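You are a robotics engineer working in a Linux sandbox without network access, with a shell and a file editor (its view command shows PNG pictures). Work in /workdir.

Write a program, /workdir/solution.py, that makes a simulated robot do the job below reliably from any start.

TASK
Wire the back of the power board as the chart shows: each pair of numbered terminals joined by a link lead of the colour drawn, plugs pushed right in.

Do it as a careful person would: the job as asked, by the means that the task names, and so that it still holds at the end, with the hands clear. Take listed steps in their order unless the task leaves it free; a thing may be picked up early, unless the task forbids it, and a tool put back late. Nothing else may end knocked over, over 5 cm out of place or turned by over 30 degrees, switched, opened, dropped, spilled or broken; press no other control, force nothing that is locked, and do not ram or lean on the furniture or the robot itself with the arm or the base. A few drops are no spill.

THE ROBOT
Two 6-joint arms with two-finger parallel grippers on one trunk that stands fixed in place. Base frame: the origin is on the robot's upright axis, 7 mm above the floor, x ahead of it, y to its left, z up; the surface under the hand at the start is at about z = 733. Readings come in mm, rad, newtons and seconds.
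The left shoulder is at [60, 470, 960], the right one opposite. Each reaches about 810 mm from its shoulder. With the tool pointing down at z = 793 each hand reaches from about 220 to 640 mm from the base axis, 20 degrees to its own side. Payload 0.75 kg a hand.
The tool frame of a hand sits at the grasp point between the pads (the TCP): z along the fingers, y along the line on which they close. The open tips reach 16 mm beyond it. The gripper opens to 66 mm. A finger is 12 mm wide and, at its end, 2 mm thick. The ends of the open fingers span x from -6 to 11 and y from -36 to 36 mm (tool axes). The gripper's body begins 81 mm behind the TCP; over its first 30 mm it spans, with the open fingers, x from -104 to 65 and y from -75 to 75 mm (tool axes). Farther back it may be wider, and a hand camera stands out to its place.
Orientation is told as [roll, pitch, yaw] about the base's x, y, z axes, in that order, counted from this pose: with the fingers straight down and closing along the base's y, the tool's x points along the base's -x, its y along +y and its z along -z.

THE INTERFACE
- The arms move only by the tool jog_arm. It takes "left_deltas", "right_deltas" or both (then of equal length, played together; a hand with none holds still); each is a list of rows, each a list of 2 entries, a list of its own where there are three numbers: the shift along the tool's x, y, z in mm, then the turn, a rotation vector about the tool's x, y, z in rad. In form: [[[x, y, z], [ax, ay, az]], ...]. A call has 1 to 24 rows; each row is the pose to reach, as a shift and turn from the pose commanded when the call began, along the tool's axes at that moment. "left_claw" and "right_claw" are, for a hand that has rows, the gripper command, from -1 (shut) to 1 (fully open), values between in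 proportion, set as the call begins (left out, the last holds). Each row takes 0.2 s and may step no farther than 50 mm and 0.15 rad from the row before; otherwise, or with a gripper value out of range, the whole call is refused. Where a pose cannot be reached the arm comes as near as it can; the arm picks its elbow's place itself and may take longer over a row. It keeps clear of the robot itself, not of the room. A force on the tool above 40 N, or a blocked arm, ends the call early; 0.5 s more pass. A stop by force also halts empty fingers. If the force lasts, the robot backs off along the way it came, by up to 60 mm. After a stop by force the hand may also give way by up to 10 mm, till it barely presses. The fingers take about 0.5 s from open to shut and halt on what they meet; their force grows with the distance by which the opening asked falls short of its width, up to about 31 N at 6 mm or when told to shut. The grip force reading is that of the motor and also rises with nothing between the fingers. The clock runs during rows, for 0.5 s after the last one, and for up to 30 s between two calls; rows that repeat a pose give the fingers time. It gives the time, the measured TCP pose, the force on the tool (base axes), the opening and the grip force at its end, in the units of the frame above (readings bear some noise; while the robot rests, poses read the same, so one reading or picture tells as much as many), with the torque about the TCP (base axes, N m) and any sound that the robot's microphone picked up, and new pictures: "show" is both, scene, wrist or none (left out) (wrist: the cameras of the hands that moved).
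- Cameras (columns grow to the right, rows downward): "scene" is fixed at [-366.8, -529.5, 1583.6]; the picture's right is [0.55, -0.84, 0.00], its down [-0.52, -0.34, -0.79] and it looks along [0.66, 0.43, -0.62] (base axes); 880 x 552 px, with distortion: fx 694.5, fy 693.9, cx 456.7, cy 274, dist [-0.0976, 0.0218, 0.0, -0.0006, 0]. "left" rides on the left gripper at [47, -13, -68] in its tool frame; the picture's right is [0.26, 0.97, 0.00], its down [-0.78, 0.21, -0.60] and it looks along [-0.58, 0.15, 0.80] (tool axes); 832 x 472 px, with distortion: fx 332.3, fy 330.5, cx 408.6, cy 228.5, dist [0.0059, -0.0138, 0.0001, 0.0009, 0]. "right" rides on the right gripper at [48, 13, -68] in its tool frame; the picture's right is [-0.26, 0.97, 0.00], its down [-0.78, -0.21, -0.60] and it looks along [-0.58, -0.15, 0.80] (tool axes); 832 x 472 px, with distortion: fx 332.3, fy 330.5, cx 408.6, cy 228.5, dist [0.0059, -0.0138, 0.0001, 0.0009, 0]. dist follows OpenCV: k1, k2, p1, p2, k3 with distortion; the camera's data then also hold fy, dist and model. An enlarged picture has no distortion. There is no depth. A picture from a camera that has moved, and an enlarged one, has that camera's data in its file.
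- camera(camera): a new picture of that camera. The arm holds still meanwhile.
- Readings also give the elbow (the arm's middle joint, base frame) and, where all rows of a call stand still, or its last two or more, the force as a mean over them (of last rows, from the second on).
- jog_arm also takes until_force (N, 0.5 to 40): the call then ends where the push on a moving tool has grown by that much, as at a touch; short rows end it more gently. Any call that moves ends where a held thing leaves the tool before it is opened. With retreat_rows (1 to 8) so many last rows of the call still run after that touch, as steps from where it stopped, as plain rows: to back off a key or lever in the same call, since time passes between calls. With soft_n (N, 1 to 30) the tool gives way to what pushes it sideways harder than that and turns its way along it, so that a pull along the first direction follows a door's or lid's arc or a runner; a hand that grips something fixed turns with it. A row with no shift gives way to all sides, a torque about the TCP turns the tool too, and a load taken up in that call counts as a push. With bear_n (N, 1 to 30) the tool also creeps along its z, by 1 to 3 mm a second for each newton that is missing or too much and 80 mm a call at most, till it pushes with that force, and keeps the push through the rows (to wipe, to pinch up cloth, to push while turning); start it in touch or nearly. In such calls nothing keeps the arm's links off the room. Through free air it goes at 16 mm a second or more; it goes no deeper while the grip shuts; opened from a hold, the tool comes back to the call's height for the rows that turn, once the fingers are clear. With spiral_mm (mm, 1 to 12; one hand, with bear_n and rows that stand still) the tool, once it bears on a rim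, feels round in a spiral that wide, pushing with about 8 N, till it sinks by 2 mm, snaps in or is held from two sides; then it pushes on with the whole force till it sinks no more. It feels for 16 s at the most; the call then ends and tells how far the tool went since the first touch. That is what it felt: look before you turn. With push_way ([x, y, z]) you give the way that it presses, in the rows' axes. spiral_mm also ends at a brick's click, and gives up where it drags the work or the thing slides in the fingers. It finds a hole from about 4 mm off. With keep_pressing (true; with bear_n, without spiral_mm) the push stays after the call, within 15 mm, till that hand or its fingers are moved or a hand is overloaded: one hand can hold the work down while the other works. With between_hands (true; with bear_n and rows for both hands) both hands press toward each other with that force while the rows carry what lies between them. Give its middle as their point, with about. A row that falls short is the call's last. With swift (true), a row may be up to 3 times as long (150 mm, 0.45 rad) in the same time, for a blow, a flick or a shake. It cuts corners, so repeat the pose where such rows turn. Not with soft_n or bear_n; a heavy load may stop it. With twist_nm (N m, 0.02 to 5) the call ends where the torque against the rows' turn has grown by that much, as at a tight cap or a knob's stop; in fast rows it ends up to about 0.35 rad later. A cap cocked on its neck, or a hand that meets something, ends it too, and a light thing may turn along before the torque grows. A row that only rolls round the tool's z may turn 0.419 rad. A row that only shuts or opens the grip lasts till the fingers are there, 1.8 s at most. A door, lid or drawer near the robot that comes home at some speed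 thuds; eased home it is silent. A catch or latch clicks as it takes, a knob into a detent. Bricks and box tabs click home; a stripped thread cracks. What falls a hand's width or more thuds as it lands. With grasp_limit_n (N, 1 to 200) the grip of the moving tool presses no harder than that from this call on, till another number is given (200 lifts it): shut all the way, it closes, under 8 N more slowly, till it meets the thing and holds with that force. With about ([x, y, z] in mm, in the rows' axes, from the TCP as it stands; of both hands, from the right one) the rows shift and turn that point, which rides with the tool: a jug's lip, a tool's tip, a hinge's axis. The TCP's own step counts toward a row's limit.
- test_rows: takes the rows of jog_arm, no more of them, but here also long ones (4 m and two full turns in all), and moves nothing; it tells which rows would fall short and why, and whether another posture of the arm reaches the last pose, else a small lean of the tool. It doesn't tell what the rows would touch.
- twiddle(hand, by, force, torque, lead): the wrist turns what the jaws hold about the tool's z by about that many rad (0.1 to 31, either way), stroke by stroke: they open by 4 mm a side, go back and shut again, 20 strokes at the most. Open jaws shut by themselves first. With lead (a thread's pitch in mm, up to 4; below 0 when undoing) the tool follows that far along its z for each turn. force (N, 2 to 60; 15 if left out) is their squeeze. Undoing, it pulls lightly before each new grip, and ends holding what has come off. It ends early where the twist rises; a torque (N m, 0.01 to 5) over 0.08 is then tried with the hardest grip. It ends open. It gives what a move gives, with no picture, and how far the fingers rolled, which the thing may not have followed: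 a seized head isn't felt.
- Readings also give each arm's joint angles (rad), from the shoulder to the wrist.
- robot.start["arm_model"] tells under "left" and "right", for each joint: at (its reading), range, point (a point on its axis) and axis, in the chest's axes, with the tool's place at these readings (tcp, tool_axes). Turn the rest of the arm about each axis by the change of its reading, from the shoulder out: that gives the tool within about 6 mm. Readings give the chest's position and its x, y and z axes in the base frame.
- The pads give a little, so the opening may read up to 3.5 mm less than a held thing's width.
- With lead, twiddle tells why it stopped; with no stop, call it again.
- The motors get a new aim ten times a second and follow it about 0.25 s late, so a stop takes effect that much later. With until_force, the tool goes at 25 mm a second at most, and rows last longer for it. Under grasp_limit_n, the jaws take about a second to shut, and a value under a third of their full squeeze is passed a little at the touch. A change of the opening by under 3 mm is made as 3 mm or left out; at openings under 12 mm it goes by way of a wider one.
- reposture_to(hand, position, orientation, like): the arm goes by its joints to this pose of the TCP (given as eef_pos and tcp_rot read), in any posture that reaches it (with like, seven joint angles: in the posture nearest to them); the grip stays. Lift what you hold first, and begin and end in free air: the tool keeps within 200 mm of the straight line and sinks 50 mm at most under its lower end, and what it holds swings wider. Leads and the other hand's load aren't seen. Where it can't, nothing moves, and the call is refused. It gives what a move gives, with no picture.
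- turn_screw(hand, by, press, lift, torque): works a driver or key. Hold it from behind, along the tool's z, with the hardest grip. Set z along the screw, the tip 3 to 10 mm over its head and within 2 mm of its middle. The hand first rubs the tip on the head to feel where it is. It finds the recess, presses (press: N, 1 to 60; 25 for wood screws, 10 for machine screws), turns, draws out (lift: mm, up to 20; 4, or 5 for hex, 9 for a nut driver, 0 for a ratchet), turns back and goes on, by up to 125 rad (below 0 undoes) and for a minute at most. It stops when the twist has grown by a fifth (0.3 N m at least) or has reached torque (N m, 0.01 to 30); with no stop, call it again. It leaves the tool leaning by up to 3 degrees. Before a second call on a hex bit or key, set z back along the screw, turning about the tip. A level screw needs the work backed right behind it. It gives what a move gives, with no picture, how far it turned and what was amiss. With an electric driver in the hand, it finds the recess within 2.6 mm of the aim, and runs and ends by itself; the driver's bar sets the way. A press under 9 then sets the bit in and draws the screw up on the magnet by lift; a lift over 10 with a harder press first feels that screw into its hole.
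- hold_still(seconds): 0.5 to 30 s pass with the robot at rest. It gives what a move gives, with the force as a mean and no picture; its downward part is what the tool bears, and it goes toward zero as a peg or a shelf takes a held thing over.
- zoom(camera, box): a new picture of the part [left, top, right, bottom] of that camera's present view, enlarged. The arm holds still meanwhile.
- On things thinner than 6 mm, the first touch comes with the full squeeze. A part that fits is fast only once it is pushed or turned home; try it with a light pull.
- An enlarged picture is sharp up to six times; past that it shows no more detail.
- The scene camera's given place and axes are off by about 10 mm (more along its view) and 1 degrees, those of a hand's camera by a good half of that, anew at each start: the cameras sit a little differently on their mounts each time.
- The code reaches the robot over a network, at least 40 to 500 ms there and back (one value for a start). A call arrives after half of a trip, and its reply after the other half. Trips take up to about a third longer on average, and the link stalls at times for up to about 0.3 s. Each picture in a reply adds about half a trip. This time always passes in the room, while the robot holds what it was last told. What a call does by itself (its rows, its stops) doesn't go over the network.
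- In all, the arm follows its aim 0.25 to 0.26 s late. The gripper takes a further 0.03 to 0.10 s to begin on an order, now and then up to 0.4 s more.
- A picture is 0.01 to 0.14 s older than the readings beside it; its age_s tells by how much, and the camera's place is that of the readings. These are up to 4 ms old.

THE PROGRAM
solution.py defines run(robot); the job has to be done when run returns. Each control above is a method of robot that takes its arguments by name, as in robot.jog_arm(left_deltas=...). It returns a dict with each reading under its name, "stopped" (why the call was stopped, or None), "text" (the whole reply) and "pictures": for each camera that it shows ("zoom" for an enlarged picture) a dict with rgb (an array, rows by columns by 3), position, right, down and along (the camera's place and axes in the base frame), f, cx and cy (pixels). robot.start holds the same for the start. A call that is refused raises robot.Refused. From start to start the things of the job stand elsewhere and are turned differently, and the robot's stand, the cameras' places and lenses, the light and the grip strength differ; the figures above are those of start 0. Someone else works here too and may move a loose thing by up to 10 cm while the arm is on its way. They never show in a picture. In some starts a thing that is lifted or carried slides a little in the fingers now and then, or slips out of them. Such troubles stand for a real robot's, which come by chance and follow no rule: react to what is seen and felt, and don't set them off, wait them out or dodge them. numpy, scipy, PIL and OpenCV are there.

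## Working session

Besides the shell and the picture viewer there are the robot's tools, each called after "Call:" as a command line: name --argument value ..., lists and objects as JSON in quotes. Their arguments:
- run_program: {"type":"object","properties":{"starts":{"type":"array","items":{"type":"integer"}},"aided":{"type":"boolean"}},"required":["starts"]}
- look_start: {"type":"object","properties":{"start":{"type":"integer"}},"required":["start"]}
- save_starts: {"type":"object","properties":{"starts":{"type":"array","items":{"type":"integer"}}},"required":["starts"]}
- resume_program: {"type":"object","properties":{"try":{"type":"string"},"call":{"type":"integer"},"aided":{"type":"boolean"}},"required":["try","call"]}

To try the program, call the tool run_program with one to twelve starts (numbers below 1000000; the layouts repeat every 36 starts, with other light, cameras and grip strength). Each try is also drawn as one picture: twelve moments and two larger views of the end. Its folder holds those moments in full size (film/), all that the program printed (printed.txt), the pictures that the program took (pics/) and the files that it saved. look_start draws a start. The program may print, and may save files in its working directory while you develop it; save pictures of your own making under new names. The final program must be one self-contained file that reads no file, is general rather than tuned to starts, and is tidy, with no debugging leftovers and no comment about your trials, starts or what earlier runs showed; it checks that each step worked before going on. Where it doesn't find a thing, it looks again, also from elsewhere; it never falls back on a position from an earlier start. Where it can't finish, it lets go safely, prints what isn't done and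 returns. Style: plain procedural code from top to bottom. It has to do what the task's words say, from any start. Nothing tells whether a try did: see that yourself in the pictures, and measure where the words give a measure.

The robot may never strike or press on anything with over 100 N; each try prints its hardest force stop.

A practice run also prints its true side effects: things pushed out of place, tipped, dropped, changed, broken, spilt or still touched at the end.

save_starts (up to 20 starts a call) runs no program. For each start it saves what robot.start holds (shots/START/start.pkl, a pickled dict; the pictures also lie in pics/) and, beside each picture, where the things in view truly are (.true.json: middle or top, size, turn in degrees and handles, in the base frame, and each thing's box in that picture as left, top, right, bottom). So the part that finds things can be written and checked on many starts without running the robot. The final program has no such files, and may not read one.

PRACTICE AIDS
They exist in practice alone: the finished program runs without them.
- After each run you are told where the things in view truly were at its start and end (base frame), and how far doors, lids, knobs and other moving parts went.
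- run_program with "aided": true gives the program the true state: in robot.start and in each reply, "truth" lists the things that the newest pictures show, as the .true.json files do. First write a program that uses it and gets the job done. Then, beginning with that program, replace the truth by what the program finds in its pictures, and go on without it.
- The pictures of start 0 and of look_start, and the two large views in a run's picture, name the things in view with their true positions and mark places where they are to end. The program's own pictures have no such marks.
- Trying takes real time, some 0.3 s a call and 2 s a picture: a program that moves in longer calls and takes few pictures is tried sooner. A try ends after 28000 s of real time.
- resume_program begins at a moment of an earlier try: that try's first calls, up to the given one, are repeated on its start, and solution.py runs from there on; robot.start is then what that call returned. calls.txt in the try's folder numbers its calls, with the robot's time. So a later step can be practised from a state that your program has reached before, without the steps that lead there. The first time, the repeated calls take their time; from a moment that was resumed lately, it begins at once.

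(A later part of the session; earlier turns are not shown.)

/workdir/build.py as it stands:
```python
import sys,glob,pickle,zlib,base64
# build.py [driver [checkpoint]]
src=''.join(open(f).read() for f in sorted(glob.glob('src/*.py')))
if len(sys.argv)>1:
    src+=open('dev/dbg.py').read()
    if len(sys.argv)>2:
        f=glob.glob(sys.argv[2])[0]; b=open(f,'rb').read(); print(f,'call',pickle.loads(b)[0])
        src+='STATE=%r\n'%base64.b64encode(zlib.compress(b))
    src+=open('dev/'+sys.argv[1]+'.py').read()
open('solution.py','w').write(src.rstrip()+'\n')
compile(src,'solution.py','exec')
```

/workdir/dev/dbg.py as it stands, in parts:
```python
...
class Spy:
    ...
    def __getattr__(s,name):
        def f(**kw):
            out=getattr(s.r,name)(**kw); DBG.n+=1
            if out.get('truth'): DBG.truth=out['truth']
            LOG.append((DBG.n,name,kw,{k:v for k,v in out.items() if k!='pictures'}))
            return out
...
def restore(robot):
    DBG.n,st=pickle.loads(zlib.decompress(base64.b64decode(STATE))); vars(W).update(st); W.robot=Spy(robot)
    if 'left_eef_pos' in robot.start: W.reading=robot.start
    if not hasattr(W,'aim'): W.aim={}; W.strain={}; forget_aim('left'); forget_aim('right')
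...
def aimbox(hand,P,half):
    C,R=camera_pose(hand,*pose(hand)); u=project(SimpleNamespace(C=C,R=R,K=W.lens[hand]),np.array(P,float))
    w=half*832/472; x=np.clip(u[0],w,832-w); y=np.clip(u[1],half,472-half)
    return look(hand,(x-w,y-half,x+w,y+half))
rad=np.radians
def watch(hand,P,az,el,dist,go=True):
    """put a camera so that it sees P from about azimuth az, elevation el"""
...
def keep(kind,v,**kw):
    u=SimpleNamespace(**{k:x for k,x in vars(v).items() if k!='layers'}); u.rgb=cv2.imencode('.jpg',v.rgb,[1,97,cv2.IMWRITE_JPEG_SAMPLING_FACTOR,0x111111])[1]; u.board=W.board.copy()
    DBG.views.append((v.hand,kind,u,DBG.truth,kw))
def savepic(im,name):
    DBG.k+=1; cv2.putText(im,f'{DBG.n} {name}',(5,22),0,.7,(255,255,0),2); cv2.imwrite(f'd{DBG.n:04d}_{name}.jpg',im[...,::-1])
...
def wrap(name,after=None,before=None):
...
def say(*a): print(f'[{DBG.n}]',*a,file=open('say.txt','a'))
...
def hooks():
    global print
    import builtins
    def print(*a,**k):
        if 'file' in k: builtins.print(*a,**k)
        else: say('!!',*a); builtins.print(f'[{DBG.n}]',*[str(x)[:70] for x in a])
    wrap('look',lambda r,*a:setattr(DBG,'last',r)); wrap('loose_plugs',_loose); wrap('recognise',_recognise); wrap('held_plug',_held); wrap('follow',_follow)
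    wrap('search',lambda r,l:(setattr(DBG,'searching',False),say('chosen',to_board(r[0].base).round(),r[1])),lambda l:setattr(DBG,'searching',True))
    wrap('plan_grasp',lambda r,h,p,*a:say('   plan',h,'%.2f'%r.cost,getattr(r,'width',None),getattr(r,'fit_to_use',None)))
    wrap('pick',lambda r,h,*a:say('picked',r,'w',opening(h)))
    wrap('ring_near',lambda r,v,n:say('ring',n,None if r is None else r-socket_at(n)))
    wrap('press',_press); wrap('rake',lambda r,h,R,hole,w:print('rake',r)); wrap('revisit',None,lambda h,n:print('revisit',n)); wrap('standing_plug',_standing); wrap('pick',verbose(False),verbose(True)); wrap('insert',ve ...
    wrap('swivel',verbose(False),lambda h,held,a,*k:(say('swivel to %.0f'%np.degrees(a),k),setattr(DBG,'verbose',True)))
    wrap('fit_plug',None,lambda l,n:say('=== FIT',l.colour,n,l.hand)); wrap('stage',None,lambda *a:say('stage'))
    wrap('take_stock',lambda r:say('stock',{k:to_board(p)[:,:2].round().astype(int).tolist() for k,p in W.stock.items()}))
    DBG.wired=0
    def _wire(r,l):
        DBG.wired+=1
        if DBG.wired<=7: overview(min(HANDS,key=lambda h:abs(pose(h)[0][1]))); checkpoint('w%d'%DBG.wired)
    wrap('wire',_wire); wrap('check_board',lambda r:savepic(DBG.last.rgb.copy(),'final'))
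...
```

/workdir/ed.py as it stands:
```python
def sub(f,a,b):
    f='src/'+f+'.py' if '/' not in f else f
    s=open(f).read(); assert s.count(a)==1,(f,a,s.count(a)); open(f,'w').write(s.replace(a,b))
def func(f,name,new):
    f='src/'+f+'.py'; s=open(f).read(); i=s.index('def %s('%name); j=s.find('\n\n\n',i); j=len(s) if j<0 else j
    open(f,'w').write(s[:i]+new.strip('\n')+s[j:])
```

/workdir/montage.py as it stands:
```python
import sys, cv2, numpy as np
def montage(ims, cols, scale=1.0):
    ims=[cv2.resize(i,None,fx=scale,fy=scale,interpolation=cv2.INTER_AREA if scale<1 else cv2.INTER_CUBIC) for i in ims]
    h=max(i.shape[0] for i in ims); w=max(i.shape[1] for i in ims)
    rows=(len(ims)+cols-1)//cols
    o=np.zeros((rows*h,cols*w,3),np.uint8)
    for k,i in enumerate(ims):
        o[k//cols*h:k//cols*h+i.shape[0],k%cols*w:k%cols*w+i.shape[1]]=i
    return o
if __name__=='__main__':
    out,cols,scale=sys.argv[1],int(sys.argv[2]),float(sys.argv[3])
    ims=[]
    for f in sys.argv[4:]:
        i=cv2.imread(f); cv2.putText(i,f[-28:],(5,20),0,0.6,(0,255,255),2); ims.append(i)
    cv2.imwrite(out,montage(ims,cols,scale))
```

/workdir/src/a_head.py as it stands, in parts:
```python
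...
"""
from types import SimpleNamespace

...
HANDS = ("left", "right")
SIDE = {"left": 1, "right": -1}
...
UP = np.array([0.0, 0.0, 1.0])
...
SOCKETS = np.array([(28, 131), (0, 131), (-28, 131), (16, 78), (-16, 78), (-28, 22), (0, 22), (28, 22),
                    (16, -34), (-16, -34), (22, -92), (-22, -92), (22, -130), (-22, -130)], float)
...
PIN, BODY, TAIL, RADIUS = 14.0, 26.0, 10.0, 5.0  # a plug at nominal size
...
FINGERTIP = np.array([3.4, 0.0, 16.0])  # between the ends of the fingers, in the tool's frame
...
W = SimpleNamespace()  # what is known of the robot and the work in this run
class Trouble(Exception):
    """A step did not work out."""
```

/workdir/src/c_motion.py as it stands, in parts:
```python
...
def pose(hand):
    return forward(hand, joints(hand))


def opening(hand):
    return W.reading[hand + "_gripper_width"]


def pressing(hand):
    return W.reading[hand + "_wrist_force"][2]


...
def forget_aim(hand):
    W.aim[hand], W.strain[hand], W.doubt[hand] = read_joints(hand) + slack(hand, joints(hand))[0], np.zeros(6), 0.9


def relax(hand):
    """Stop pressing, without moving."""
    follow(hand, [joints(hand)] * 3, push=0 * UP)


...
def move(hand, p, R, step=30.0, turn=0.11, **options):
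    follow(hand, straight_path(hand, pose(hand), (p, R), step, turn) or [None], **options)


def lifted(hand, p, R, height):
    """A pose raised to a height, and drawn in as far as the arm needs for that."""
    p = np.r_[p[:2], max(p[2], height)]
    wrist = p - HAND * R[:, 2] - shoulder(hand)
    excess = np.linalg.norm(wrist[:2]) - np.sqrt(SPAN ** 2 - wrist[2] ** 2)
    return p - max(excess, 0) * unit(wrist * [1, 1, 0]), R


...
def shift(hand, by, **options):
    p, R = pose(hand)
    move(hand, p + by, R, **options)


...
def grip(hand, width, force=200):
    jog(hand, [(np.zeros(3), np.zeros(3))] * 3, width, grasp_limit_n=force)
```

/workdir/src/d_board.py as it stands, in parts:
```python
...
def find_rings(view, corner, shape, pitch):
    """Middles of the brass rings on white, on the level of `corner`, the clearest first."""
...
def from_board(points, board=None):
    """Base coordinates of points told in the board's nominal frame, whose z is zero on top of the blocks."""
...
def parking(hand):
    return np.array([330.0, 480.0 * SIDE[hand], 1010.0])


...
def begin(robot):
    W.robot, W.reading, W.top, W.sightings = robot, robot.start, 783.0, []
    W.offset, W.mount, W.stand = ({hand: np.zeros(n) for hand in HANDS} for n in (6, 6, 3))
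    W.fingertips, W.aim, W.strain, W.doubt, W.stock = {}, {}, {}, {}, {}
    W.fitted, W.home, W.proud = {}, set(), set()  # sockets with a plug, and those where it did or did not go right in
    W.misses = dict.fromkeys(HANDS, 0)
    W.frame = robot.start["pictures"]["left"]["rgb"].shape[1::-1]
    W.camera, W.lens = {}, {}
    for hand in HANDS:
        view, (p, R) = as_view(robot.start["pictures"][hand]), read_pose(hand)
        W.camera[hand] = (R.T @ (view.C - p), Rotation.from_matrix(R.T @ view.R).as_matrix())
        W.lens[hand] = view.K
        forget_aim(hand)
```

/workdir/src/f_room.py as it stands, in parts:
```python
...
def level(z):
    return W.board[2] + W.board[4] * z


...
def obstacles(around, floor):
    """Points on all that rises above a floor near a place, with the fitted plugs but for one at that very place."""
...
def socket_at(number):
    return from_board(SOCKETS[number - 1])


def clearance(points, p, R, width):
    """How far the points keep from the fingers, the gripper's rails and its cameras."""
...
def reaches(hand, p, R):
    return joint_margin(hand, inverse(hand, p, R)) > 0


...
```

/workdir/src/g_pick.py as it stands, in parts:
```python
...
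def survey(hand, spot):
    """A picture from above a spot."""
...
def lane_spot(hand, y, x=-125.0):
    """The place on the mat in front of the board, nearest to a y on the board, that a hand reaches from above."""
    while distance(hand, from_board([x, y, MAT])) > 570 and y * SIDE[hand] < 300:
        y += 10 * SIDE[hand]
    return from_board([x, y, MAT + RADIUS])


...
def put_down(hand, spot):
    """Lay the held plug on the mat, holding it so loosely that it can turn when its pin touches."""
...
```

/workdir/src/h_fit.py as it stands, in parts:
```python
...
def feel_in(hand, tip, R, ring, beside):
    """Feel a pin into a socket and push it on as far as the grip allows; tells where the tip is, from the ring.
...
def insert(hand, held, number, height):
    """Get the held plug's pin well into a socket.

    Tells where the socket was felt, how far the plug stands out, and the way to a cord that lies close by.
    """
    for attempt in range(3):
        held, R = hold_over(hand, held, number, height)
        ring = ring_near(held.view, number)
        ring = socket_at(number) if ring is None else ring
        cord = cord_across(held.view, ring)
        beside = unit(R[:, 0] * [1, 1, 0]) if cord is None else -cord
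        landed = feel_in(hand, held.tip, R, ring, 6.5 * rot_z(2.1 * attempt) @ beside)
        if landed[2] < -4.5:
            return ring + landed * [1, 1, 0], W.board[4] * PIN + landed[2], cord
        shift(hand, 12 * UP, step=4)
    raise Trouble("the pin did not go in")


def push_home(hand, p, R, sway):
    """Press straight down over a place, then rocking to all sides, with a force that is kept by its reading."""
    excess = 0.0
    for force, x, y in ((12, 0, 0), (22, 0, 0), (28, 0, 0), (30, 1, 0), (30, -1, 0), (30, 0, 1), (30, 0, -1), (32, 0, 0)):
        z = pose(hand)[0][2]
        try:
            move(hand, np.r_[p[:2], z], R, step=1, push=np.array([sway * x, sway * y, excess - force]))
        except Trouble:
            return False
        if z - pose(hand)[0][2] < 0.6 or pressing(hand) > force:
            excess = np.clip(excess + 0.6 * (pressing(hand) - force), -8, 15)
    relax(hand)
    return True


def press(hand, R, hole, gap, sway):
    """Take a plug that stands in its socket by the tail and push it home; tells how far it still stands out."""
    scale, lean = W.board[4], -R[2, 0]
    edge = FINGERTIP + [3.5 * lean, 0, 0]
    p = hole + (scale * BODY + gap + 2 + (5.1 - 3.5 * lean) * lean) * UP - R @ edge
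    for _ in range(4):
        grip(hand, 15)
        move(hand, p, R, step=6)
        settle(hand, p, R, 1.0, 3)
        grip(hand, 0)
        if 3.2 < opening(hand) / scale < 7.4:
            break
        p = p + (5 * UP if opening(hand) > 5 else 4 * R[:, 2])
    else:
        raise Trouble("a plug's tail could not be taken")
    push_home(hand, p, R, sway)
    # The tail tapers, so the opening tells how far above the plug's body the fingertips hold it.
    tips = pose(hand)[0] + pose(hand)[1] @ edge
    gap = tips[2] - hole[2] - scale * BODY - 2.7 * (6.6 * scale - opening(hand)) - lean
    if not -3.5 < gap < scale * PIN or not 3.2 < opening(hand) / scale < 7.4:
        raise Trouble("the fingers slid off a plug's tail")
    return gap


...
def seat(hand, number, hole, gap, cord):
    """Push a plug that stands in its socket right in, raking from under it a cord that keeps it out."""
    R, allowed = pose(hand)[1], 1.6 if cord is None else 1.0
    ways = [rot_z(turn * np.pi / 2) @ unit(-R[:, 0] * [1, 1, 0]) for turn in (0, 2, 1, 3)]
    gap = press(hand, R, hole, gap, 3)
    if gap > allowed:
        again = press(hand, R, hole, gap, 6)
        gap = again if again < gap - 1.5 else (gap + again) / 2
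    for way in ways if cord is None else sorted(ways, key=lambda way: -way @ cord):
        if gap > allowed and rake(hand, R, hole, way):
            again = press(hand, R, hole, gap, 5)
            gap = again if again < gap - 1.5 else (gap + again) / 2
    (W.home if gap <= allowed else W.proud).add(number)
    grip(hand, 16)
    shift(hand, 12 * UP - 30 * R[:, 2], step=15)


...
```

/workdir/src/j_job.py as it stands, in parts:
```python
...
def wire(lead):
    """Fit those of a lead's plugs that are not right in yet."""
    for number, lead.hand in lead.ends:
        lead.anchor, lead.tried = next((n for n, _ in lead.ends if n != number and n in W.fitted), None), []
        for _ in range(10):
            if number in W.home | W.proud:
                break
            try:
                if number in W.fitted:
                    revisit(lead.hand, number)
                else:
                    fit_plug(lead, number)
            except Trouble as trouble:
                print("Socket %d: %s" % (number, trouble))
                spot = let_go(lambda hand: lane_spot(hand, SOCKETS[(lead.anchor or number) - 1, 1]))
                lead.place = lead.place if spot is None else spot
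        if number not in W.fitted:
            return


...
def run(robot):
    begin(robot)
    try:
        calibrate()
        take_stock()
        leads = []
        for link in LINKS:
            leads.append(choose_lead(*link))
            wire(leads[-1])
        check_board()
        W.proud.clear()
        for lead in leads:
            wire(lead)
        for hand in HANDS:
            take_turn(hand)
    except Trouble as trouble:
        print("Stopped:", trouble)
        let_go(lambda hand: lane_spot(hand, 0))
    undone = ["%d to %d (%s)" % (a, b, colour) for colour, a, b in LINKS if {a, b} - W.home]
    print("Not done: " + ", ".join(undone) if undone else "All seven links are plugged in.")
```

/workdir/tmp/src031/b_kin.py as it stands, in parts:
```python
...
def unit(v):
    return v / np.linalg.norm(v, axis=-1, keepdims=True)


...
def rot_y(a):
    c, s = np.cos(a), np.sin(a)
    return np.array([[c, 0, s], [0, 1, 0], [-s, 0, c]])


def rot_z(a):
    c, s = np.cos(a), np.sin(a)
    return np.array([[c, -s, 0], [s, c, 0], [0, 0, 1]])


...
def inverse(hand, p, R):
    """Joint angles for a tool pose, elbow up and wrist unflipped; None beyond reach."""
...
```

```bash
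cd /workdir && ls runs | tail -20; cat runs/036_start20/say.txt; cat runs/035_start20/say.txt 2>/dev/null | tail -30; cat sl.sh dm.py mm.py
```

```text
029_start0
030_start0
031_start10
031_start2
032_start2
033_start2
034_start0
034_start1
034_start10
034_start12
034_start2
034_start20
034_start26
034_start29
034_start31
034_start35
034_start4
034_start7
035_start20
036_start20
[178] !! watch [  1.75   0.26 230.  ]
[188]    at [18.55 67.79 11.01] miss [ 0.27  0.26 -1.82] push [0. 0. 0.] F [-0.4, 0.6, -4.6] w 16.2
[190]    at [16.96 69.97 12.82] miss [-1.5   2.24 -7.2 ] push [0. 0. 0.] F [0.4, -1.3, -6.7] w 16.2
[191]    at [15.14 70.98 17.49] miss [ -3.28   3.32 -11.52] push [0. 0. 0.] F [0.5, -0.3, -8.1] w 16.1
[192]    at [15.54 71.72 23.86] miss [ -2.85   4.04 -14.15] push [0. 0. 0.] F [2.6, -4.1, -9.9] w 16.1
[192] !! rise True
#!/bin/bash
# sl.sh run start lo hi
awk -F'[][]' -v a=$3 -v b=$4 '$2>=a && $2<=b' runs/$1_start$2/say.txt | grep -v "   plan" | sed -E 's/ +/ /g; s/([0-9]\.[0-9])[0-9]+/\1/g; s/push None //' | cut -c1-170
import sys,glob,cv2,os,re
from montage import montage
# dm.py run cols scale [regex] [lo-hi]
fs=[f for d in sorted(glob.glob(f'runs/{sys.argv[1]}'+('' if '_' in sys.argv[1] else '*'))) for f in sorted(glob.glob(d+'/d*.jpg'))]
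if len(sys.argv)>4: fs=[f for f in fs if re.search(sys.argv[4],os.path.basename(f))]
if len(sys.argv)>5: lo,hi=map(int,sys.argv[5].split('-')); fs=[f for f in fs if lo<=int(os.path.basename(f)[1:5])<=hi]
cv2.imwrite('tmp/m.png',montage([cv2.resize(cv2.imread(f),(832,474)) for f in fs],int(sys.argv[2]),float(sys.argv[3]))); print(len(fs))
import sys,glob,cv2
from montage import montage
# mm.py cols scale run_start:call[,call..] ...
fs=[]
for a in sys.argv[3:]:
    r,cs=a.split(':'); r,s=r.split('_')
    for c in cs.split(','):
        lo,hi=(c.split('-')*2)[:2]
        fs+=[f for f in sorted(glob.glob(f'runs/{int(r):03d}_start{s}/d*.jpg')) if int(lo)<=int(f.split('/')[-1][1:5])<=int(hi)]
cv2.imwrite('tmp/m.png',montage([cv2.resize(cv2.imread(f),(832,474)) for f in fs],int(sys.argv[1]),float(sys.argv[2]))); print(len(fs))
```

```bash
cd /workdir && cat > /tmp/e1.py <<'EOF'
from ed import *
func('h_fit','rise','''
def rise(hand, height):
    """Go up step by step; False as soon as something holds the hand back."""
    p, R = pose(hand)
    for z in np.arange(p[2] + 10, height + 10, 10):
        move(hand, *lifted(hand, p, R, z), step=5, push=0 * UP)
        if z - pose(hand)[0][2] > 5.5:
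            return False
    return True
''')
EOF
PYTHONPATH=. python3 /tmp/e1.py && python3 build.py e19 runs/034_start20/ck_w1.pkl
```

```text
runs/034_start20/ck_w1.pkl call 183
```

Call:
resume_program --try "034_start20" --call 178 --aided true

```text
start 20: the program crashed; ended at 281 s after 22 calls; force stops 0; side effects: pw red1 lead is still touched; picture: runs/037_start20/film.png
truly, at the start (base frame, mm): yellow link lead middle [676.0, 336.0, 734.0]; yellow link plug middle [609.0, 375.0, 737.0], turned 67.0 degrees; yellow link plug middle [601.0, 324.0, 737.0], turned 118.0 degrees; green link lead middle [432.0, 224.0, 745.0]; green link plug middle [311.0, 251.0, 748.0], turned 89.0 degrees; green link plug middle [340.0, 215.0, 748.0], turned 76.0 degrees; red link lead middle [343.0, 143.0, 748.0]; red link plug middle [334.0, 193.0, 748.0], turned 43.0 degrees; red link plug middle [295.0, 215.0, 748.0], turned 29.0 degrees; black link lead middle [416.0, 115.0, 745.0]; black link plug middle [305.0, 121.0, 748.0], turned 89.0 degrees; black link plug middle [303.0, 92.0, 748.0], turned 87.0 degrees; yellow link lead middle [605.0, -683.0, 734.0]; yellow link plug middle [553.0, -625.0, 737.0], turned 53.0 degrees; yellow link plug middle [534.0, -650.0, 737.0], turned 53.0 degrees; black link lead middle [405.0, -369.0, 745.0]
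truly, at the end (base frame, mm): yellow link lead middle [676.0, 336.0, 734.0]; yellow link plug middle [609.0, 375.0, 737.0], turned 67.0 degrees; yellow link plug middle [601.0, 324.0, 737.0], turned 118.0 degrees; green link lead middle [432.0, 224.0, 745.0]; green link plug middle [311.0, 251.0, 748.0], turned 90.0 degrees; green link plug middle [340.0, 215.0, 748.0], turned 75.0 degrees; red link lead middle [440.0, -20.0, 858.0]; red link plug middle [429.0, -46.0, 791.0], turned -113.0 degrees; red link plug middle [443.0, 3.0, 791.0], turned 31.0 degrees; black link lead middle [416.0, 115.0, 745.0]; black link plug middle [305.0, 122.0, 748.0], turned 89.0 degrees; black link plug middle [303.0, 92.0, 748.0], turned 87.0 degrees; yellow link lead middle [605.0, -683.0, 734.0]; yellow link plug middle [553.0, -625.0, 737.0], turned 53.0 degrees; yellow link plug middle [534.0, -650.0, 737.0], turned 53.0 degrees; black link lead middle [405.0, -369.0, 745.0]
[178] watch [  1.75   0.26 230.  ]
[190] rise False
[197] rise False
Traceback (most recent call last):
  File "solution.py", line 1739, in run
    withdraw(h,socket_at(4),LEAN)
    ~~~~~~~~^^^^^^^^^^^^^^^^^^^^^
  File "solution.py", line 1353, in withdraw
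    move(hand, p, leaning, step=5, push=0 * UP)
    ~~~~^^^^^^^^^^^^^^^^^^^^^^^^^^^^^^^^^^^^^^^
  File "solution.py", line 269, in move
    follow(hand, straight_path(hand, pose(hand), (p, R), step, turn) or [None], **options)
    ~~~~~~^^^^^^^^^^^^^^^^^^^^^^^^^^^^^^^^^^^^^^^^^^^^^^^^^^^^^^^^^^^^^^^^^^^^^^^^^^^^^^^^
  File "solution.py", line 1653, in g
    r=f(*a,**k)
  File "solution.py", line 204, in follow
    raise Trouble("the %s arm cannot make a move" % hand)
<run_path>.Trouble: the left arm cannot make a move
```

```bash
cd /workdir && cat runs/037_start20/say.txt; python3 dm.py 037_start20 2 0.9
```

```text
[178] !! watch [  1.75   0.26 230.  ]
[188]    at [17.45 69.65  9.17] miss [ 0.18 -0.71 -0.87] push [0. 0. 0.] F [6.2, -9.3, -2.4] w 16.2
[190]    at [16.02 71.09 12.87] miss [-1.37  1.49 -6.3 ] push [0. 0. 0.] F [0.5, -0.8, -6.0] w 16.2
[190] !! rise False
[192]    at [16.84 70.36  7.61] miss [-0.39  0.02 -2.42] push [0. 0. 0.] F [0.8, -0.9, 2.4] w 16.2
[194]    at [19.32 68.43  9.59] miss [ 0.27  0.37 -1.11] push [0. 0. 0.] F [5.0, -8.1, -2.3] w 12.2
[196]    at [19.12 68.35 17.19] miss [-0.2  -0.08 -2.4 ] push [0. 0. 0.] F [0.3, 0.9, -3.9] w 12.2
[197]    at [17.62 69.99 23.34] miss [-1.63  1.63 -6.25] push [0. 0. 0.] F [0.0, -1.4, -6.3] w 12.2
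[197] !! rise False
[199]    at [15.68 71.5   7.71] miss [-1.51  1.21 -2.32] push [0. 0. 0.] F [-6.1, 8.4, 0.8] w 12.2
4
```

View /workdir/tmp/m.png

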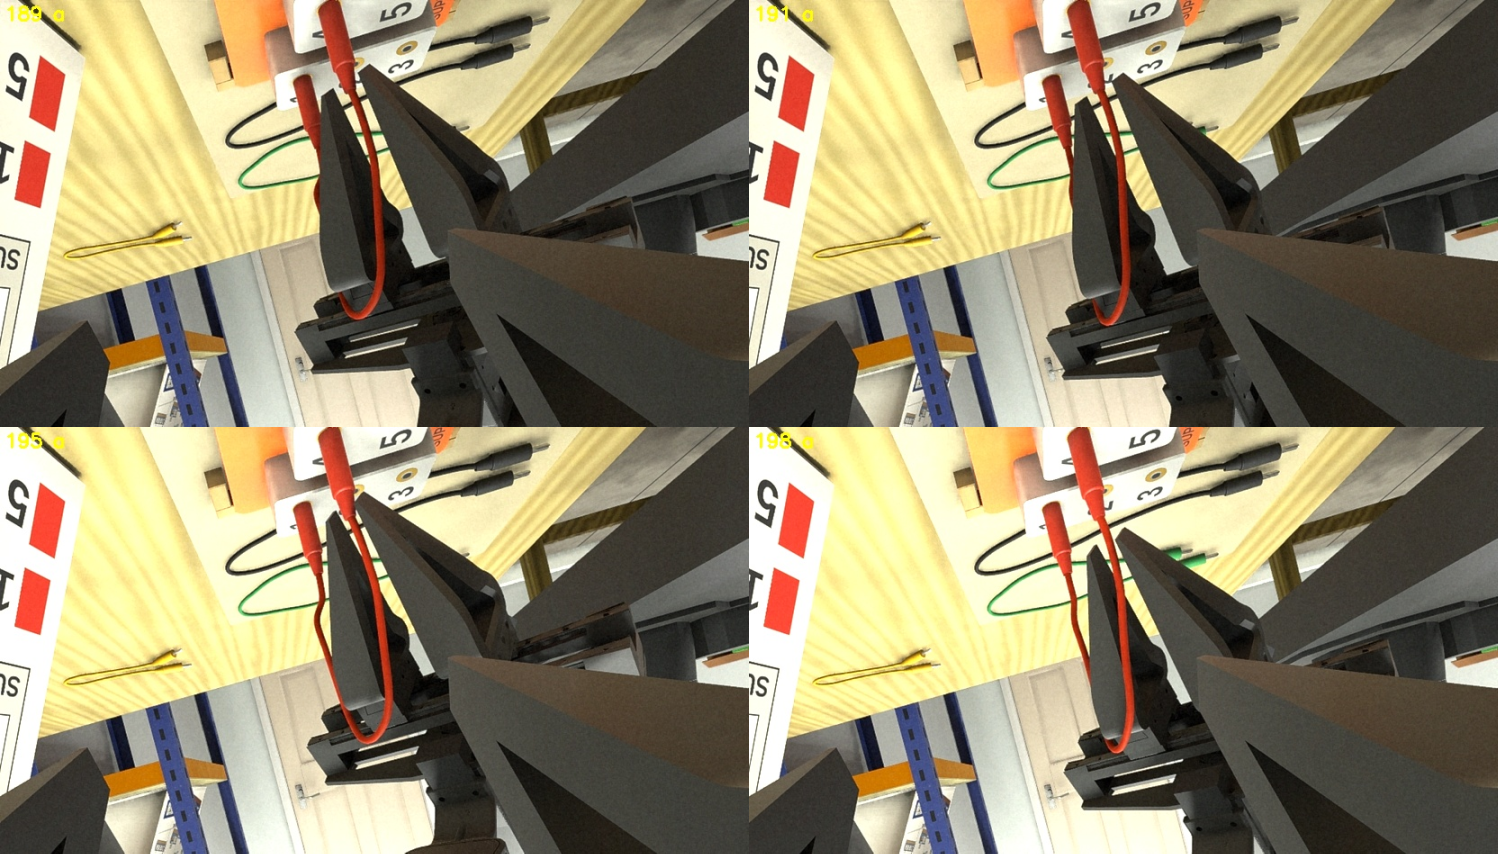

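```bash
cd /workdir && cat > /tmp/e1.py <<'EOF'
from ed import *
func('h_fit','rise','''
def rise(hand, height):
    """Draw the fingers back and up step by step; False as soon as something holds the hand."""
    p, R = pose(hand)
    while p[2] < height:
        p = lifted(hand, p + 10 * unit(0.5 * UP - R[:, 2]), R, 0)[0]
        move(hand, p, R, step=5, push=0 * UP)
        if (p - pose(hand)[0])[2] > 5:
            return False
    return True
''')
func('h_fit','withdraw','''
def back_out(hand, turn, far):
    """The pose that takes the backs of the fingers up to so far from where they are, without going higher."""
    p, R = pose(hand)
    tips, best = p + R @ FINGERTIP, (0, p, R)
    fixed = obstacles(tips, level(-1))
    room = min(clearance(fixed, p, R, 14), 1)
    for lean, back, aside, share in itertools.product((0, 0.15, 0.3, 0.45), (0, 12, 24, 36), (0, -0.3, 0.3), (1, 0.5, 0)):
        by = back * (R[:, 0] + aside * R[:, 1])
        by[2] = np.clip(by[2], min(level(10) - tips[2], 0), 0)
        attitudes = [(t, rot_z(t * share * turn) @ R @ rot_y(-t * lean)) for t in (0.35, 0.7, 1)]
        poses = [(tips + t * by - A @ FINGERTIP, A) for t, A in attitudes]
        merit = min(back + 85 * lean, far) - 0.1 * back - 10 * lean - 5 * abs(aside) + 30 * share * abs(turn)
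        if merit > best[0] and all(reaches(hand, *at) and clearance(fixed, *at, 14) >= room for at in poses):
            best = (merit, *poses[-1])
    return best[1:]


def withdraw(hand):
    """Open the fingers and leave the board.

    A standing loop of cord may have slipped over the shoulder on a finger's back, and would lift the board with it.
    So the hand first backs out from under it.
    """
    grip(hand, 14)
    p, R = pose(hand)
    for turn, far in FARS:
        move(hand, *back_out(hand, turn, far), step=5, turn=0.07, push=0 * UP)
        if rise(hand, level(75)):
            return
        move(hand, p + 3 * UP, R, step=5, push=0 * UP)
    raise Trouble("the hand is caught in a cord")
''')
sub('a_head','from types import','import itertools\nfrom types import')
EOF
PYTHONPATH=. python3 /tmp/e1.py && cat > dev/e19.py <<'EOF'
def run(robot):
    restore(robot); hooks(); DBG.n=178; h='left'
    for k in HANDS: forget_aim(k)
    P=socket_at(4)+70*UP
    watch('right',P,rad(100),rad(15),230); grip(h,16); p,R=pose(h)
    for k in range(6): move(h,p+(k%2)*2*UP,R)
    DBG.verbose=True
    def pic(*a): savepic((aimbox('right',P,130).rgb*1.5).clip(0,255).astype(np.uint8)[::-1,::-1].copy(),'a')
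    wrap('rise',lambda r,*a:(print('rise',r),pic()),pic)
    wrap('back_out',lambda r,*a:print('back',r[0]+r[1]@FINGERTIP-p-R@FINGERTIP,np.arccos(-R[2,2]).round(2),np.arccos(-r[1][2,2]).round(2),inverse(h,*r)))
    try: withdraw(h)
    except Trouble as t: print(t)
FARS=((0,35),(0,70),(0.5,70),(-0.5,70))
EOF
python3 build.py e19 runs/034_start20/ck_w1.pkl
```

```text
runs/034_start20/ck_w1.pkl call 183
```

Call:
resume_program --try "034_start20" --call 178 --aided true

```text
start 20: the program ran to its end; ended at 278 s after 17 calls; force stops 0; side effects: none; picture: runs/038_start20/film.png
truly, at the start (base frame, mm): yellow link lead middle [676.0, 336.0, 734.0]; yellow link plug middle [609.0, 375.0, 737.0], turned 67.0 degrees; yellow link plug middle [601.0, 324.0, 737.0], turned 118.0 degrees; green link lead middle [432.0, 224.0, 745.0]; green link plug middle [311.0, 251.0, 748.0], turned 89.0 degrees; green link plug middle [340.0, 215.0, 748.0], turned 76.0 degrees; red link lead middle [343.0, 143.0, 748.0]; red link plug middle [334.0, 193.0, 748.0], turned 43.0 degrees; red link plug middle [295.0, 215.0, 748.0], turned 29.0 degrees; black link lead middle [416.0, 115.0, 745.0]; black link plug middle [305.0, 121.0, 748.0], turned 89.0 degrees; black link plug middle [303.0, 92.0, 748.0], turned 87.0 degrees; yellow link lead middle [605.0, -683.0, 734.0]; yellow link plug middle [553.0, -625.0, 737.0], turned 53.0 degrees; yellow link plug middle [534.0, -650.0, 737.0], turned 53.0 degrees; black link lead middle [405.0, -369.0, 745.0]
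truly, at the end (base frame, mm): yellow link lead middle [676.0, 336.0, 734.0]; yellow link plug middle [609.0, 375.0, 737.0], turned 67.0 degrees; yellow link plug middle [601.0, 324.0, 737.0], turned 118.0 degrees; green link lead middle [432.0, 224.0, 745.0]; green link plug middle [311.0, 251.0, 748.0], turned 90.0 degrees; green link plug middle [340.0, 215.0, 748.0], turned 75.0 degrees; red link lead middle [437.0, -23.0, 858.0]; red link plug middle [429.0, -46.0, 791.0], turned -113.0 degrees; red link plug middle [443.0, 3.0, 791.0], turned 31.0 degrees; black link lead middle [416.0, 115.0, 745.0]; black link plug middle [305.0, 122.0, 748.0], turned 89.0 degrees; black link plug middle [303.0, 92.0, 748.0], turned 86.0 degrees; yellow link lead middle [605.0, -683.0, 734.0]; yellow link plug middle [553.0, -625.0, 737.0], turned 53.0 degrees; yellow link plug middle [534.0, -650.0, 737.0], turned 53.0 degrees; black link lead middle [405.0, -369.0, 745.0]
[178] watch [  1.75   0.26 230.  ]
[187] back [-18.48  24.88 -15.13] 0.49 0.49 [ 0.94  0.75  1.35  0.03  0.55 -0.02]
[194] rise True
```

```bash
cd /workdir && cat runs/038_start20/say.txt; python3 dm.py 038_start20 2 0.7
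```

```text
[178] !! watch [  1.75   0.26 230.  ]
[187] !! back [-18.48  24.88 -15.13] 0.49 0.49 [ 0.94  0.75  1.35  0.03  0.55 -0.02]
[188]    at [-3.49 93.61 -8.4 ] miss [-1.19  0.71 -1.15] push [0. 0. 0.] F [5.7, -8.0, -2.4] w 13.2
[190]    at [-6.19 96.35 -0.49] miss [-0.79  0.17 -1.56] push [0. 0. 0.] F [4.7, -6.8, -3.8] w 13.2
[191]    at [-7.3  98.94  9.2 ] miss [ 0.01  0.13 -1.34] push [0. 0. 0.] F [5.0, -7.2, -3.3] w 13.2
[192]    at [ -9.16 101.33  19.1 ] miss [ 0.05 -0.08 -0.89] push [0. 0. 0.] F [4.8, -6.2, -3.4] w 13.2
[193]    at [-11.29 103.54  29.2 ] miss [-0.19 -0.46 -0.27] push [0. 0. 0.] F [5.1, -7.7, -3.3] w 13.2
[194]    at [-12.83 106.88  38.26] miss [ 0.21  0.25 -0.68] push [0. 0. 0.] F [5.2, -6.8, -2.4] w 13.2
[194] !! rise True
2
```

View /workdir/tmp/m.png

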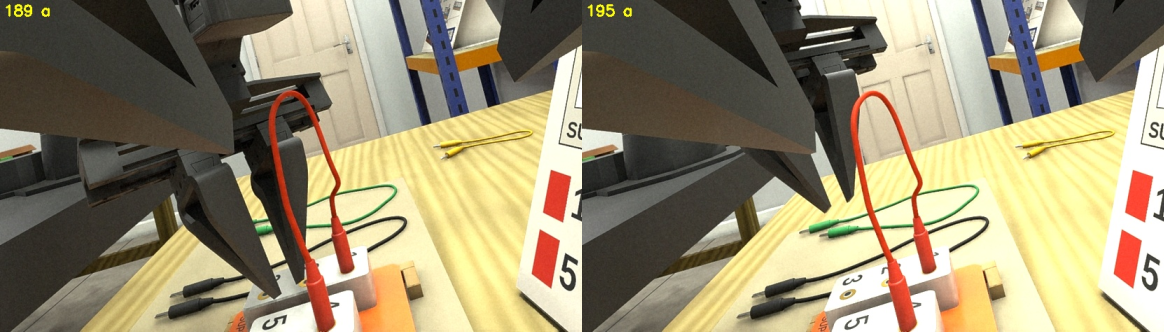

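```bash
cd /workdir && cat > /tmp/e1.py <<'EOF'
from ed import *
sub('h_fit','''    for turn, far in FARS:
        move(hand, *back_out(hand, turn, far), step=5, turn=0.07, push=0 * UP)
        if rise(hand, level(75)):
            return
        move(hand, p + 3 * UP, R, step=5, push=0 * UP)
''','''    for turn, far in ((0, 36), (0, 70), (0.5, 70), (-0.5, 70)):
        move(hand, *back_out(hand, turn, far), step=5, turn=0.07)
        low = pose(hand)
        if rise(hand, level(70)):
            return
        move(hand, *low, step=5)
''')
sub('h_fit','''    grip(hand, 14)
    p, R = pose(hand)
''','''    grip(hand, 15)
    W.engaged = False
''')
sub('h_fit','clearance(fixed, p, R, 14)','clearance(fixed, p, R, 15)')
sub('h_fit','clearance(fixed, *at, 14)','clearance(fixed, *at, 15)')
sub('h_fit','''        move(hand, p, R, step=5, push=0 * UP)
        if (p - pose''','''        move(hand, p, R, step=5)
        if (p - pose''')
sub('h_fit','''    grip(hand, 16)
    shift(hand, 12 * UP - 30 * R[:, 2], step=15)
''','''    withdraw(hand)
''')
sub('h_fit','''        landed = feel_in(hand, held.tip''','''        W.engaged = True
        landed = feel_in(hand, held.tip''')
sub('h_fit','''        shift(hand, 12 * UP, step=4)
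    raise''','''        shift(hand, 12 * UP, step=4)
        W.engaged = False
    raise''')
func('h_fit','push_home','''
def push_home(hand, p, R, sway, floor):
    """Press straight down over a place, then rocking to all sides, with a force that is kept by its reading."""
    excess = 0.0
    for force, x, y in ((12, 0, 0), (22, 0, 0), (28, 0, 0), (30, 1, 0), (30, -1, 0), (30, 0, 1), (30, 0, -1), (32, 0, 0)):
        z = pose(hand)[0][2]
        if z < floor or opening(hand) < 2.5:
            break
        try:
            move(hand, np.r_[p[:2], z], R, step=1, push=np.array([sway * x, sway * y, excess - force]))
        except Trouble:
            return
        if z - pose(hand)[0][2] < 0.6 or pressing(hand) > force:
            excess = np.clip(excess + 0.6 * (pressing(hand) - force), -8, 15)
    relax(hand)
''')
sub('h_fit','push_home(hand, p, R, sway)\n','push_home(hand, p, R, sway, level(BODY - 5) - (R @ edge)[2])\n')
sub('h_fit','''    gap = press(hand, R, hole, gap, 3)
''','''    W.engaged = True
    gap = press(hand, R, hole, gap, 3)
''')
sub('d_board','''    W.misses = dict''','''    W.engaged, W.mishaps = False, 0  # whether the fingers are at a plug whose pin may be in a socket
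    W.misses = dict''')
EOF
PYTHONPATH=. python3 /tmp/e1.py; for s in 2 10 31 26 12 0 35 4 29; do echo $s $(grep -c . runs/034_start$s/calls.txt) $(grep -c '!! Socket' runs/034_start$s/say.txt); grep '!! Socket\|STOPPED' runs/034_start$s/say.txt | cut -c1-110; done
```

```text
2 1026 0
10 1083 1
[197] !! Socket 8: the left hand lost its plug
31 1165 3
[798] !! Socket 2: a plug's tail could not be taken
[1020] !! Socket 3: stopped in row 1 (right hand): the force on the tool passed its limit at 43 N (the reading
[1106] !! Socket 6 is empty again
26 1037 1
[994] !! Socket 4 is empty again
12 911 0
0 1146 5
[266] !! Socket 8: a plug sits awkwardly in the fingers
[757] !! Socket 10: stopped in row 3 (right hand): the force on the tool passed its limit at 50 N (the reading
[932] !! Socket 14: stopped in row 3 (left hand): the force on the tool passed its limit at 42 N (the readings
[955] !! Socket 14: stopped in row 1 (left hand): the force on the tool passed its limit at 42 N (the readings
[1090] !! Socket 13: stopped in row 2 (left hand): the force on the tool passed its limit at 42 N (the reading
35 1163 0
4 1030 2
[115] !! Socket 1: stopped in row 1 (left hand): the force on the tool passed its limit at 42 N (the readings 
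[354] !! Socket 11: the right hand lost its plug
29 1048 2
[178] !! Socket 4: stopped in row 1 (left hand): the force on the tool passed its limit at 47 N (the readings 
[745] !! Socket 2: the right hand lost its plug
```

```bash
cd /workdir && sed -n '/^def push_home/,$p' src/h_fit.py | grep -n "engaged\|withdraw\|floor\|def " ; grep -n engaged src/*.py; ./sl.sh 034 31 770 800 | tail -32
```

```text
1:def push_home(hand, p, R, sway, floor):
6:        if z < floor or opening(hand) < 2.5:
17:def press(hand, R, hole, gap, sway):
41:def rake(hand, R, hole, way):
58:def rise(hand, height):
69:def back_out(hand, turn, far):
86:def withdraw(hand):
93:    W.engaged = False
103:def seat(hand, number, hole, gap, cord):
107:    W.engaged = True
117:    withdraw(hand)
120:def revisit(hand, number):
src/d_board.py:271:    W.engaged, W.mishaps = False, 0  # whether the fingers are at a plug whose pin may be in a socket
src/h_fit.py:153:        W.engaged = True
src/h_fit.py:158:        W.engaged = False
src/h_fit.py:254:    W.engaged = False
src/h_fit.py:268:    W.engaged = True
[770] at [ -1.1 125.6 11.0] miss [-0.8 -1.3 -3.0] push [0. 0. 0.] F [-5.7, -4.9, -0.1] w 8.3
[771] at [ -1.4 125.4 12.7] miss [-0.0 -0.9 -0.3] F [10.0, 10.2, -2.2] w 8.3
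[772] at [ 0.0 127.0 8.2] miss [1.4 0.7 1.6] push [-0. -0. -1.5] F [2.0, 3.2, 6.2] w 8.3
[773] at [ 0.7 128.0 7.6] miss [0.6 0.9 1.8] push [-0. -0. -4.] F [-4.9, -4.9, 4.8] w 8.3
[774] at [ 1.0 128.0 7.5] miss [0.9 0.9 2.4] push [-0. -0. -8.] F [0.6, 1.2, 12.6] w 8.3
[775] at [ 1.8 128.6 7.1] miss [1.6 1.5 2.1] push [ -0. -0. -12.] F [5.7, 6.1, 15.3] w 8.3
[776] at [ 0.5 127.5 11.1] miss [-1.3 -1.2 -2.9] push [0. 0. 0.] F [-6.7, -7.2, -0.6] w 8.3
[777] at [ -1.6 125.5 13.6] miss [-0.3 -0.7 0.5] F [9.3, 10.0, -1.9] w 8.3
[778] at [ -1.2 125.7 6.4 ] miss [ 0.0 -0.5 -0.2 ] push [-0. -0. -1.5] F [0.5, 0.0, 4.4] w 8.3
[779] at [ -0.1 126.6 5.7] miss [1.0 0.8 1.8] push [-0. -0. -4.] F [0.4, -0.2, 8.2] w 8.3
[780] at [ 0.9 127.6 4.7] miss [2.1 1.9 1.5] push [-0. -0. -8.] F [-2.0, -1.9, 9.2] w 8.3
[781] at [ -2.7 123.0 -7.1] miss [-1.4 -2.7 -9.4] push [ -0. -0. -12.] F [3.6, 1.9, 11.6] w 8.3
[782] at [ -2.5 123.4 -7.5] miss [ 0.1 0.3 -0.3] push [0. 0. 0.] F [2.1, 1.7, 1.5] w 8.3
[784] at [ 0.0 125.0 4.4] miss [-0.0 -0.7 -1.3] F [1.5, 1.4, -4.3] w 15.3
[785] at [ 0.6 125.6 5.9] miss [ 0.5 -0.2 0.1] F [4.7, 2.9, -3.1] w 15.3
[788] at [ 1.2 127.2 2.1] miss [-0.1 0.1 -0.0] F [-8.6, -8.0, 1.2] w 14.9
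[791] at [ 2.6 128.0 -0.1] miss [ 0.1 -0.2 1.1] F [-5.7, -5.6, 1.9] w 14.9
[792] at [ 2.6 128.0 -0.2] miss [ 0.1 -0.2 1.0] F [-4.9, -5.6, 0.6] w 14.9
[793] at [ 1.2 128.6 -1.4] miss [-1.3 0.2 -0.0] F [-7.8, -8.1, 1.4] w 14.9
[794] at [ 2.8 128.2 -1.4] miss [ 0.2 -0.0 -0.0] F [-7.7, -8.9, 0.7] w 14.9
[797] at [ 3.9 130.2 -5.1] miss [ 0.1 0.6 -0.1] F [-8.0, -8.0, 1.2] w 14.9
[798] !! Socket 2: a plug's tail could not be taken
```

```bash
cd /workdir && cat > /tmp/e1.py <<'EOF'
from ed import *
sub('h_fit','''    grip(hand, 15)
    W.engaged = False
    for turn, far in ((0, 36), (0, 70)''','''    grip(hand, 15 if W.engaged else max(opening(hand), 18))
    engaged, W.engaged = W.engaged, False
    for turn, far in ((0, 36 * engaged), (0, 70)''')
sub('h_fit','fixed = obstacles(tips, level(-1))','fixed = obstacles(tips, min(level(-1), tips[2]))')
func('j_job','let_go','''
def let_go(y):
    """After a mishap, put down what is still held near a y on the board and get clear; tells where, if anywhere."""
    spot, hand = None, max(HANDS, key=lambda hand: np.linalg.norm(pose(hand)[0] - parking(hand)))
    try:
        relax(hand)
        if 1.2 < opening(hand) < 12 and not W.engaged and rise(hand, level(60)):
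            spot = lane_spot(hand, y)
            put_down(hand, spot)
    except Trouble as trouble:
        print("While putting a plug down:", trouble)
    try:
        withdraw(hand)
    except Trouble as trouble:
        print("While getting clear:", trouble)
    return spot


def check_place(hand):
    """Make sure that the board still lies between its corner stops."""
    for y in (0, 60 * SIDE[hand]):
        view = survey(hand, from_board([-70, y, 0]))
        rings = find_rings(view, W.board[:3] - [120, 240, 0], (960, 480), 0.5)
        in_place = np.sum(np.linalg.norm(rings[:, None] - from_board(SOCKETS), axis=2) < 5)
        if len(W.fitted) > 11 or len(rings) < 3 or 4 * in_place >= len(rings):
            return
    raise Trouble("the board has left its place")
''')
sub('j_job','''                spot = let_go(lambda hand: lane_spot(hand, SOCKETS[(lead.anchor or number) - 1, 1]))
                lead.place = lead.place if spot is None else spot
''','''                spot = let_go(SOCKETS[(lead.anchor or number) - 1, 1])
                lead.place, W.mishaps = lead.place if spot is None else spot, W.mishaps + 1
                if W.mishaps > 24:
                    raise Trouble("too much went wrong")
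                check_place(lead.hand)
''')
sub('j_job','''        let_go(lambda hand: lane_spot(hand, 0))
''','''        if W.stock or W.fitted:
            let_go(0)
''')
sub('dev/dbg.py','''            out=getattr(s.r,name)(**kw); DBG.n+=1
''','''            if DBG.n>1750: raise TimeoutError('call cap')
            out=getattr(s.r,name)(**kw); DBG.n+=1
''')
sub('dev/dbg.py',"wrap('press',_press);","wrap('press',_press); wrap('rise',lambda r,*a:r or print('SNAG')); wrap('back_out',lambda r,h,*a:say('back',(r[0]+r[1]@FINGERTIP-pose(h)[0]-pose(h)[1]@FINGERTIP).round(),np.arccos(-pose(h)[1][2,2]).round(2),np.arccos(-r[1][2,2]).round(2))); wrap('check_place',lambda r,h:keep('place',DBG.last,n=DBG.n));")
EOF
PYTHONPATH=. python3 /tmp/e1.py; for s in 2 10 31 26 12 0 35 4 29; do echo $s $(grep -c 'ring [0-9]* None' runs/034_start$s/say.txt) $(grep -c 'ring [0-9]* \[' runs/034_start$s/say.txt); done; python3 build.py full; tail -3 runs/034_start12/calls.txt; ls runs/034_start12 | grep -v '^d0'
```

```text
2 22 20
10 21 21
31 24 23
26 21 21
12 23 19
0 24 22
35 21 21
4 23 19
29 19 23
909 1386.8 s zoom
910 1387.1 s zoom
911 1387.5 s zoom
calls.txt
ck_w1.pkl
ck_w2.pkl
ck_w3.pkl
ck_w4.pkl
ck_w5.pkl
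ck_w6.pkl
ck_w7.pkl
film
film.png
pics
printed.txt
say.txt
solution.py
views.pkl
```

```bash
cd /workdir && cat > /tmp/e1.py <<'EOF'
from ed import *
sub('j_job','''        if W.stock or W.fitted:
            let_go(0)
''','')
EOF
PYTHONPATH=. python3 /tmp/e1.py; python3 build.py full; python3 -m pyflakes solution.py 2>/dev/null | head; cp -r src tmp/src039
```

```text
(no output)
```

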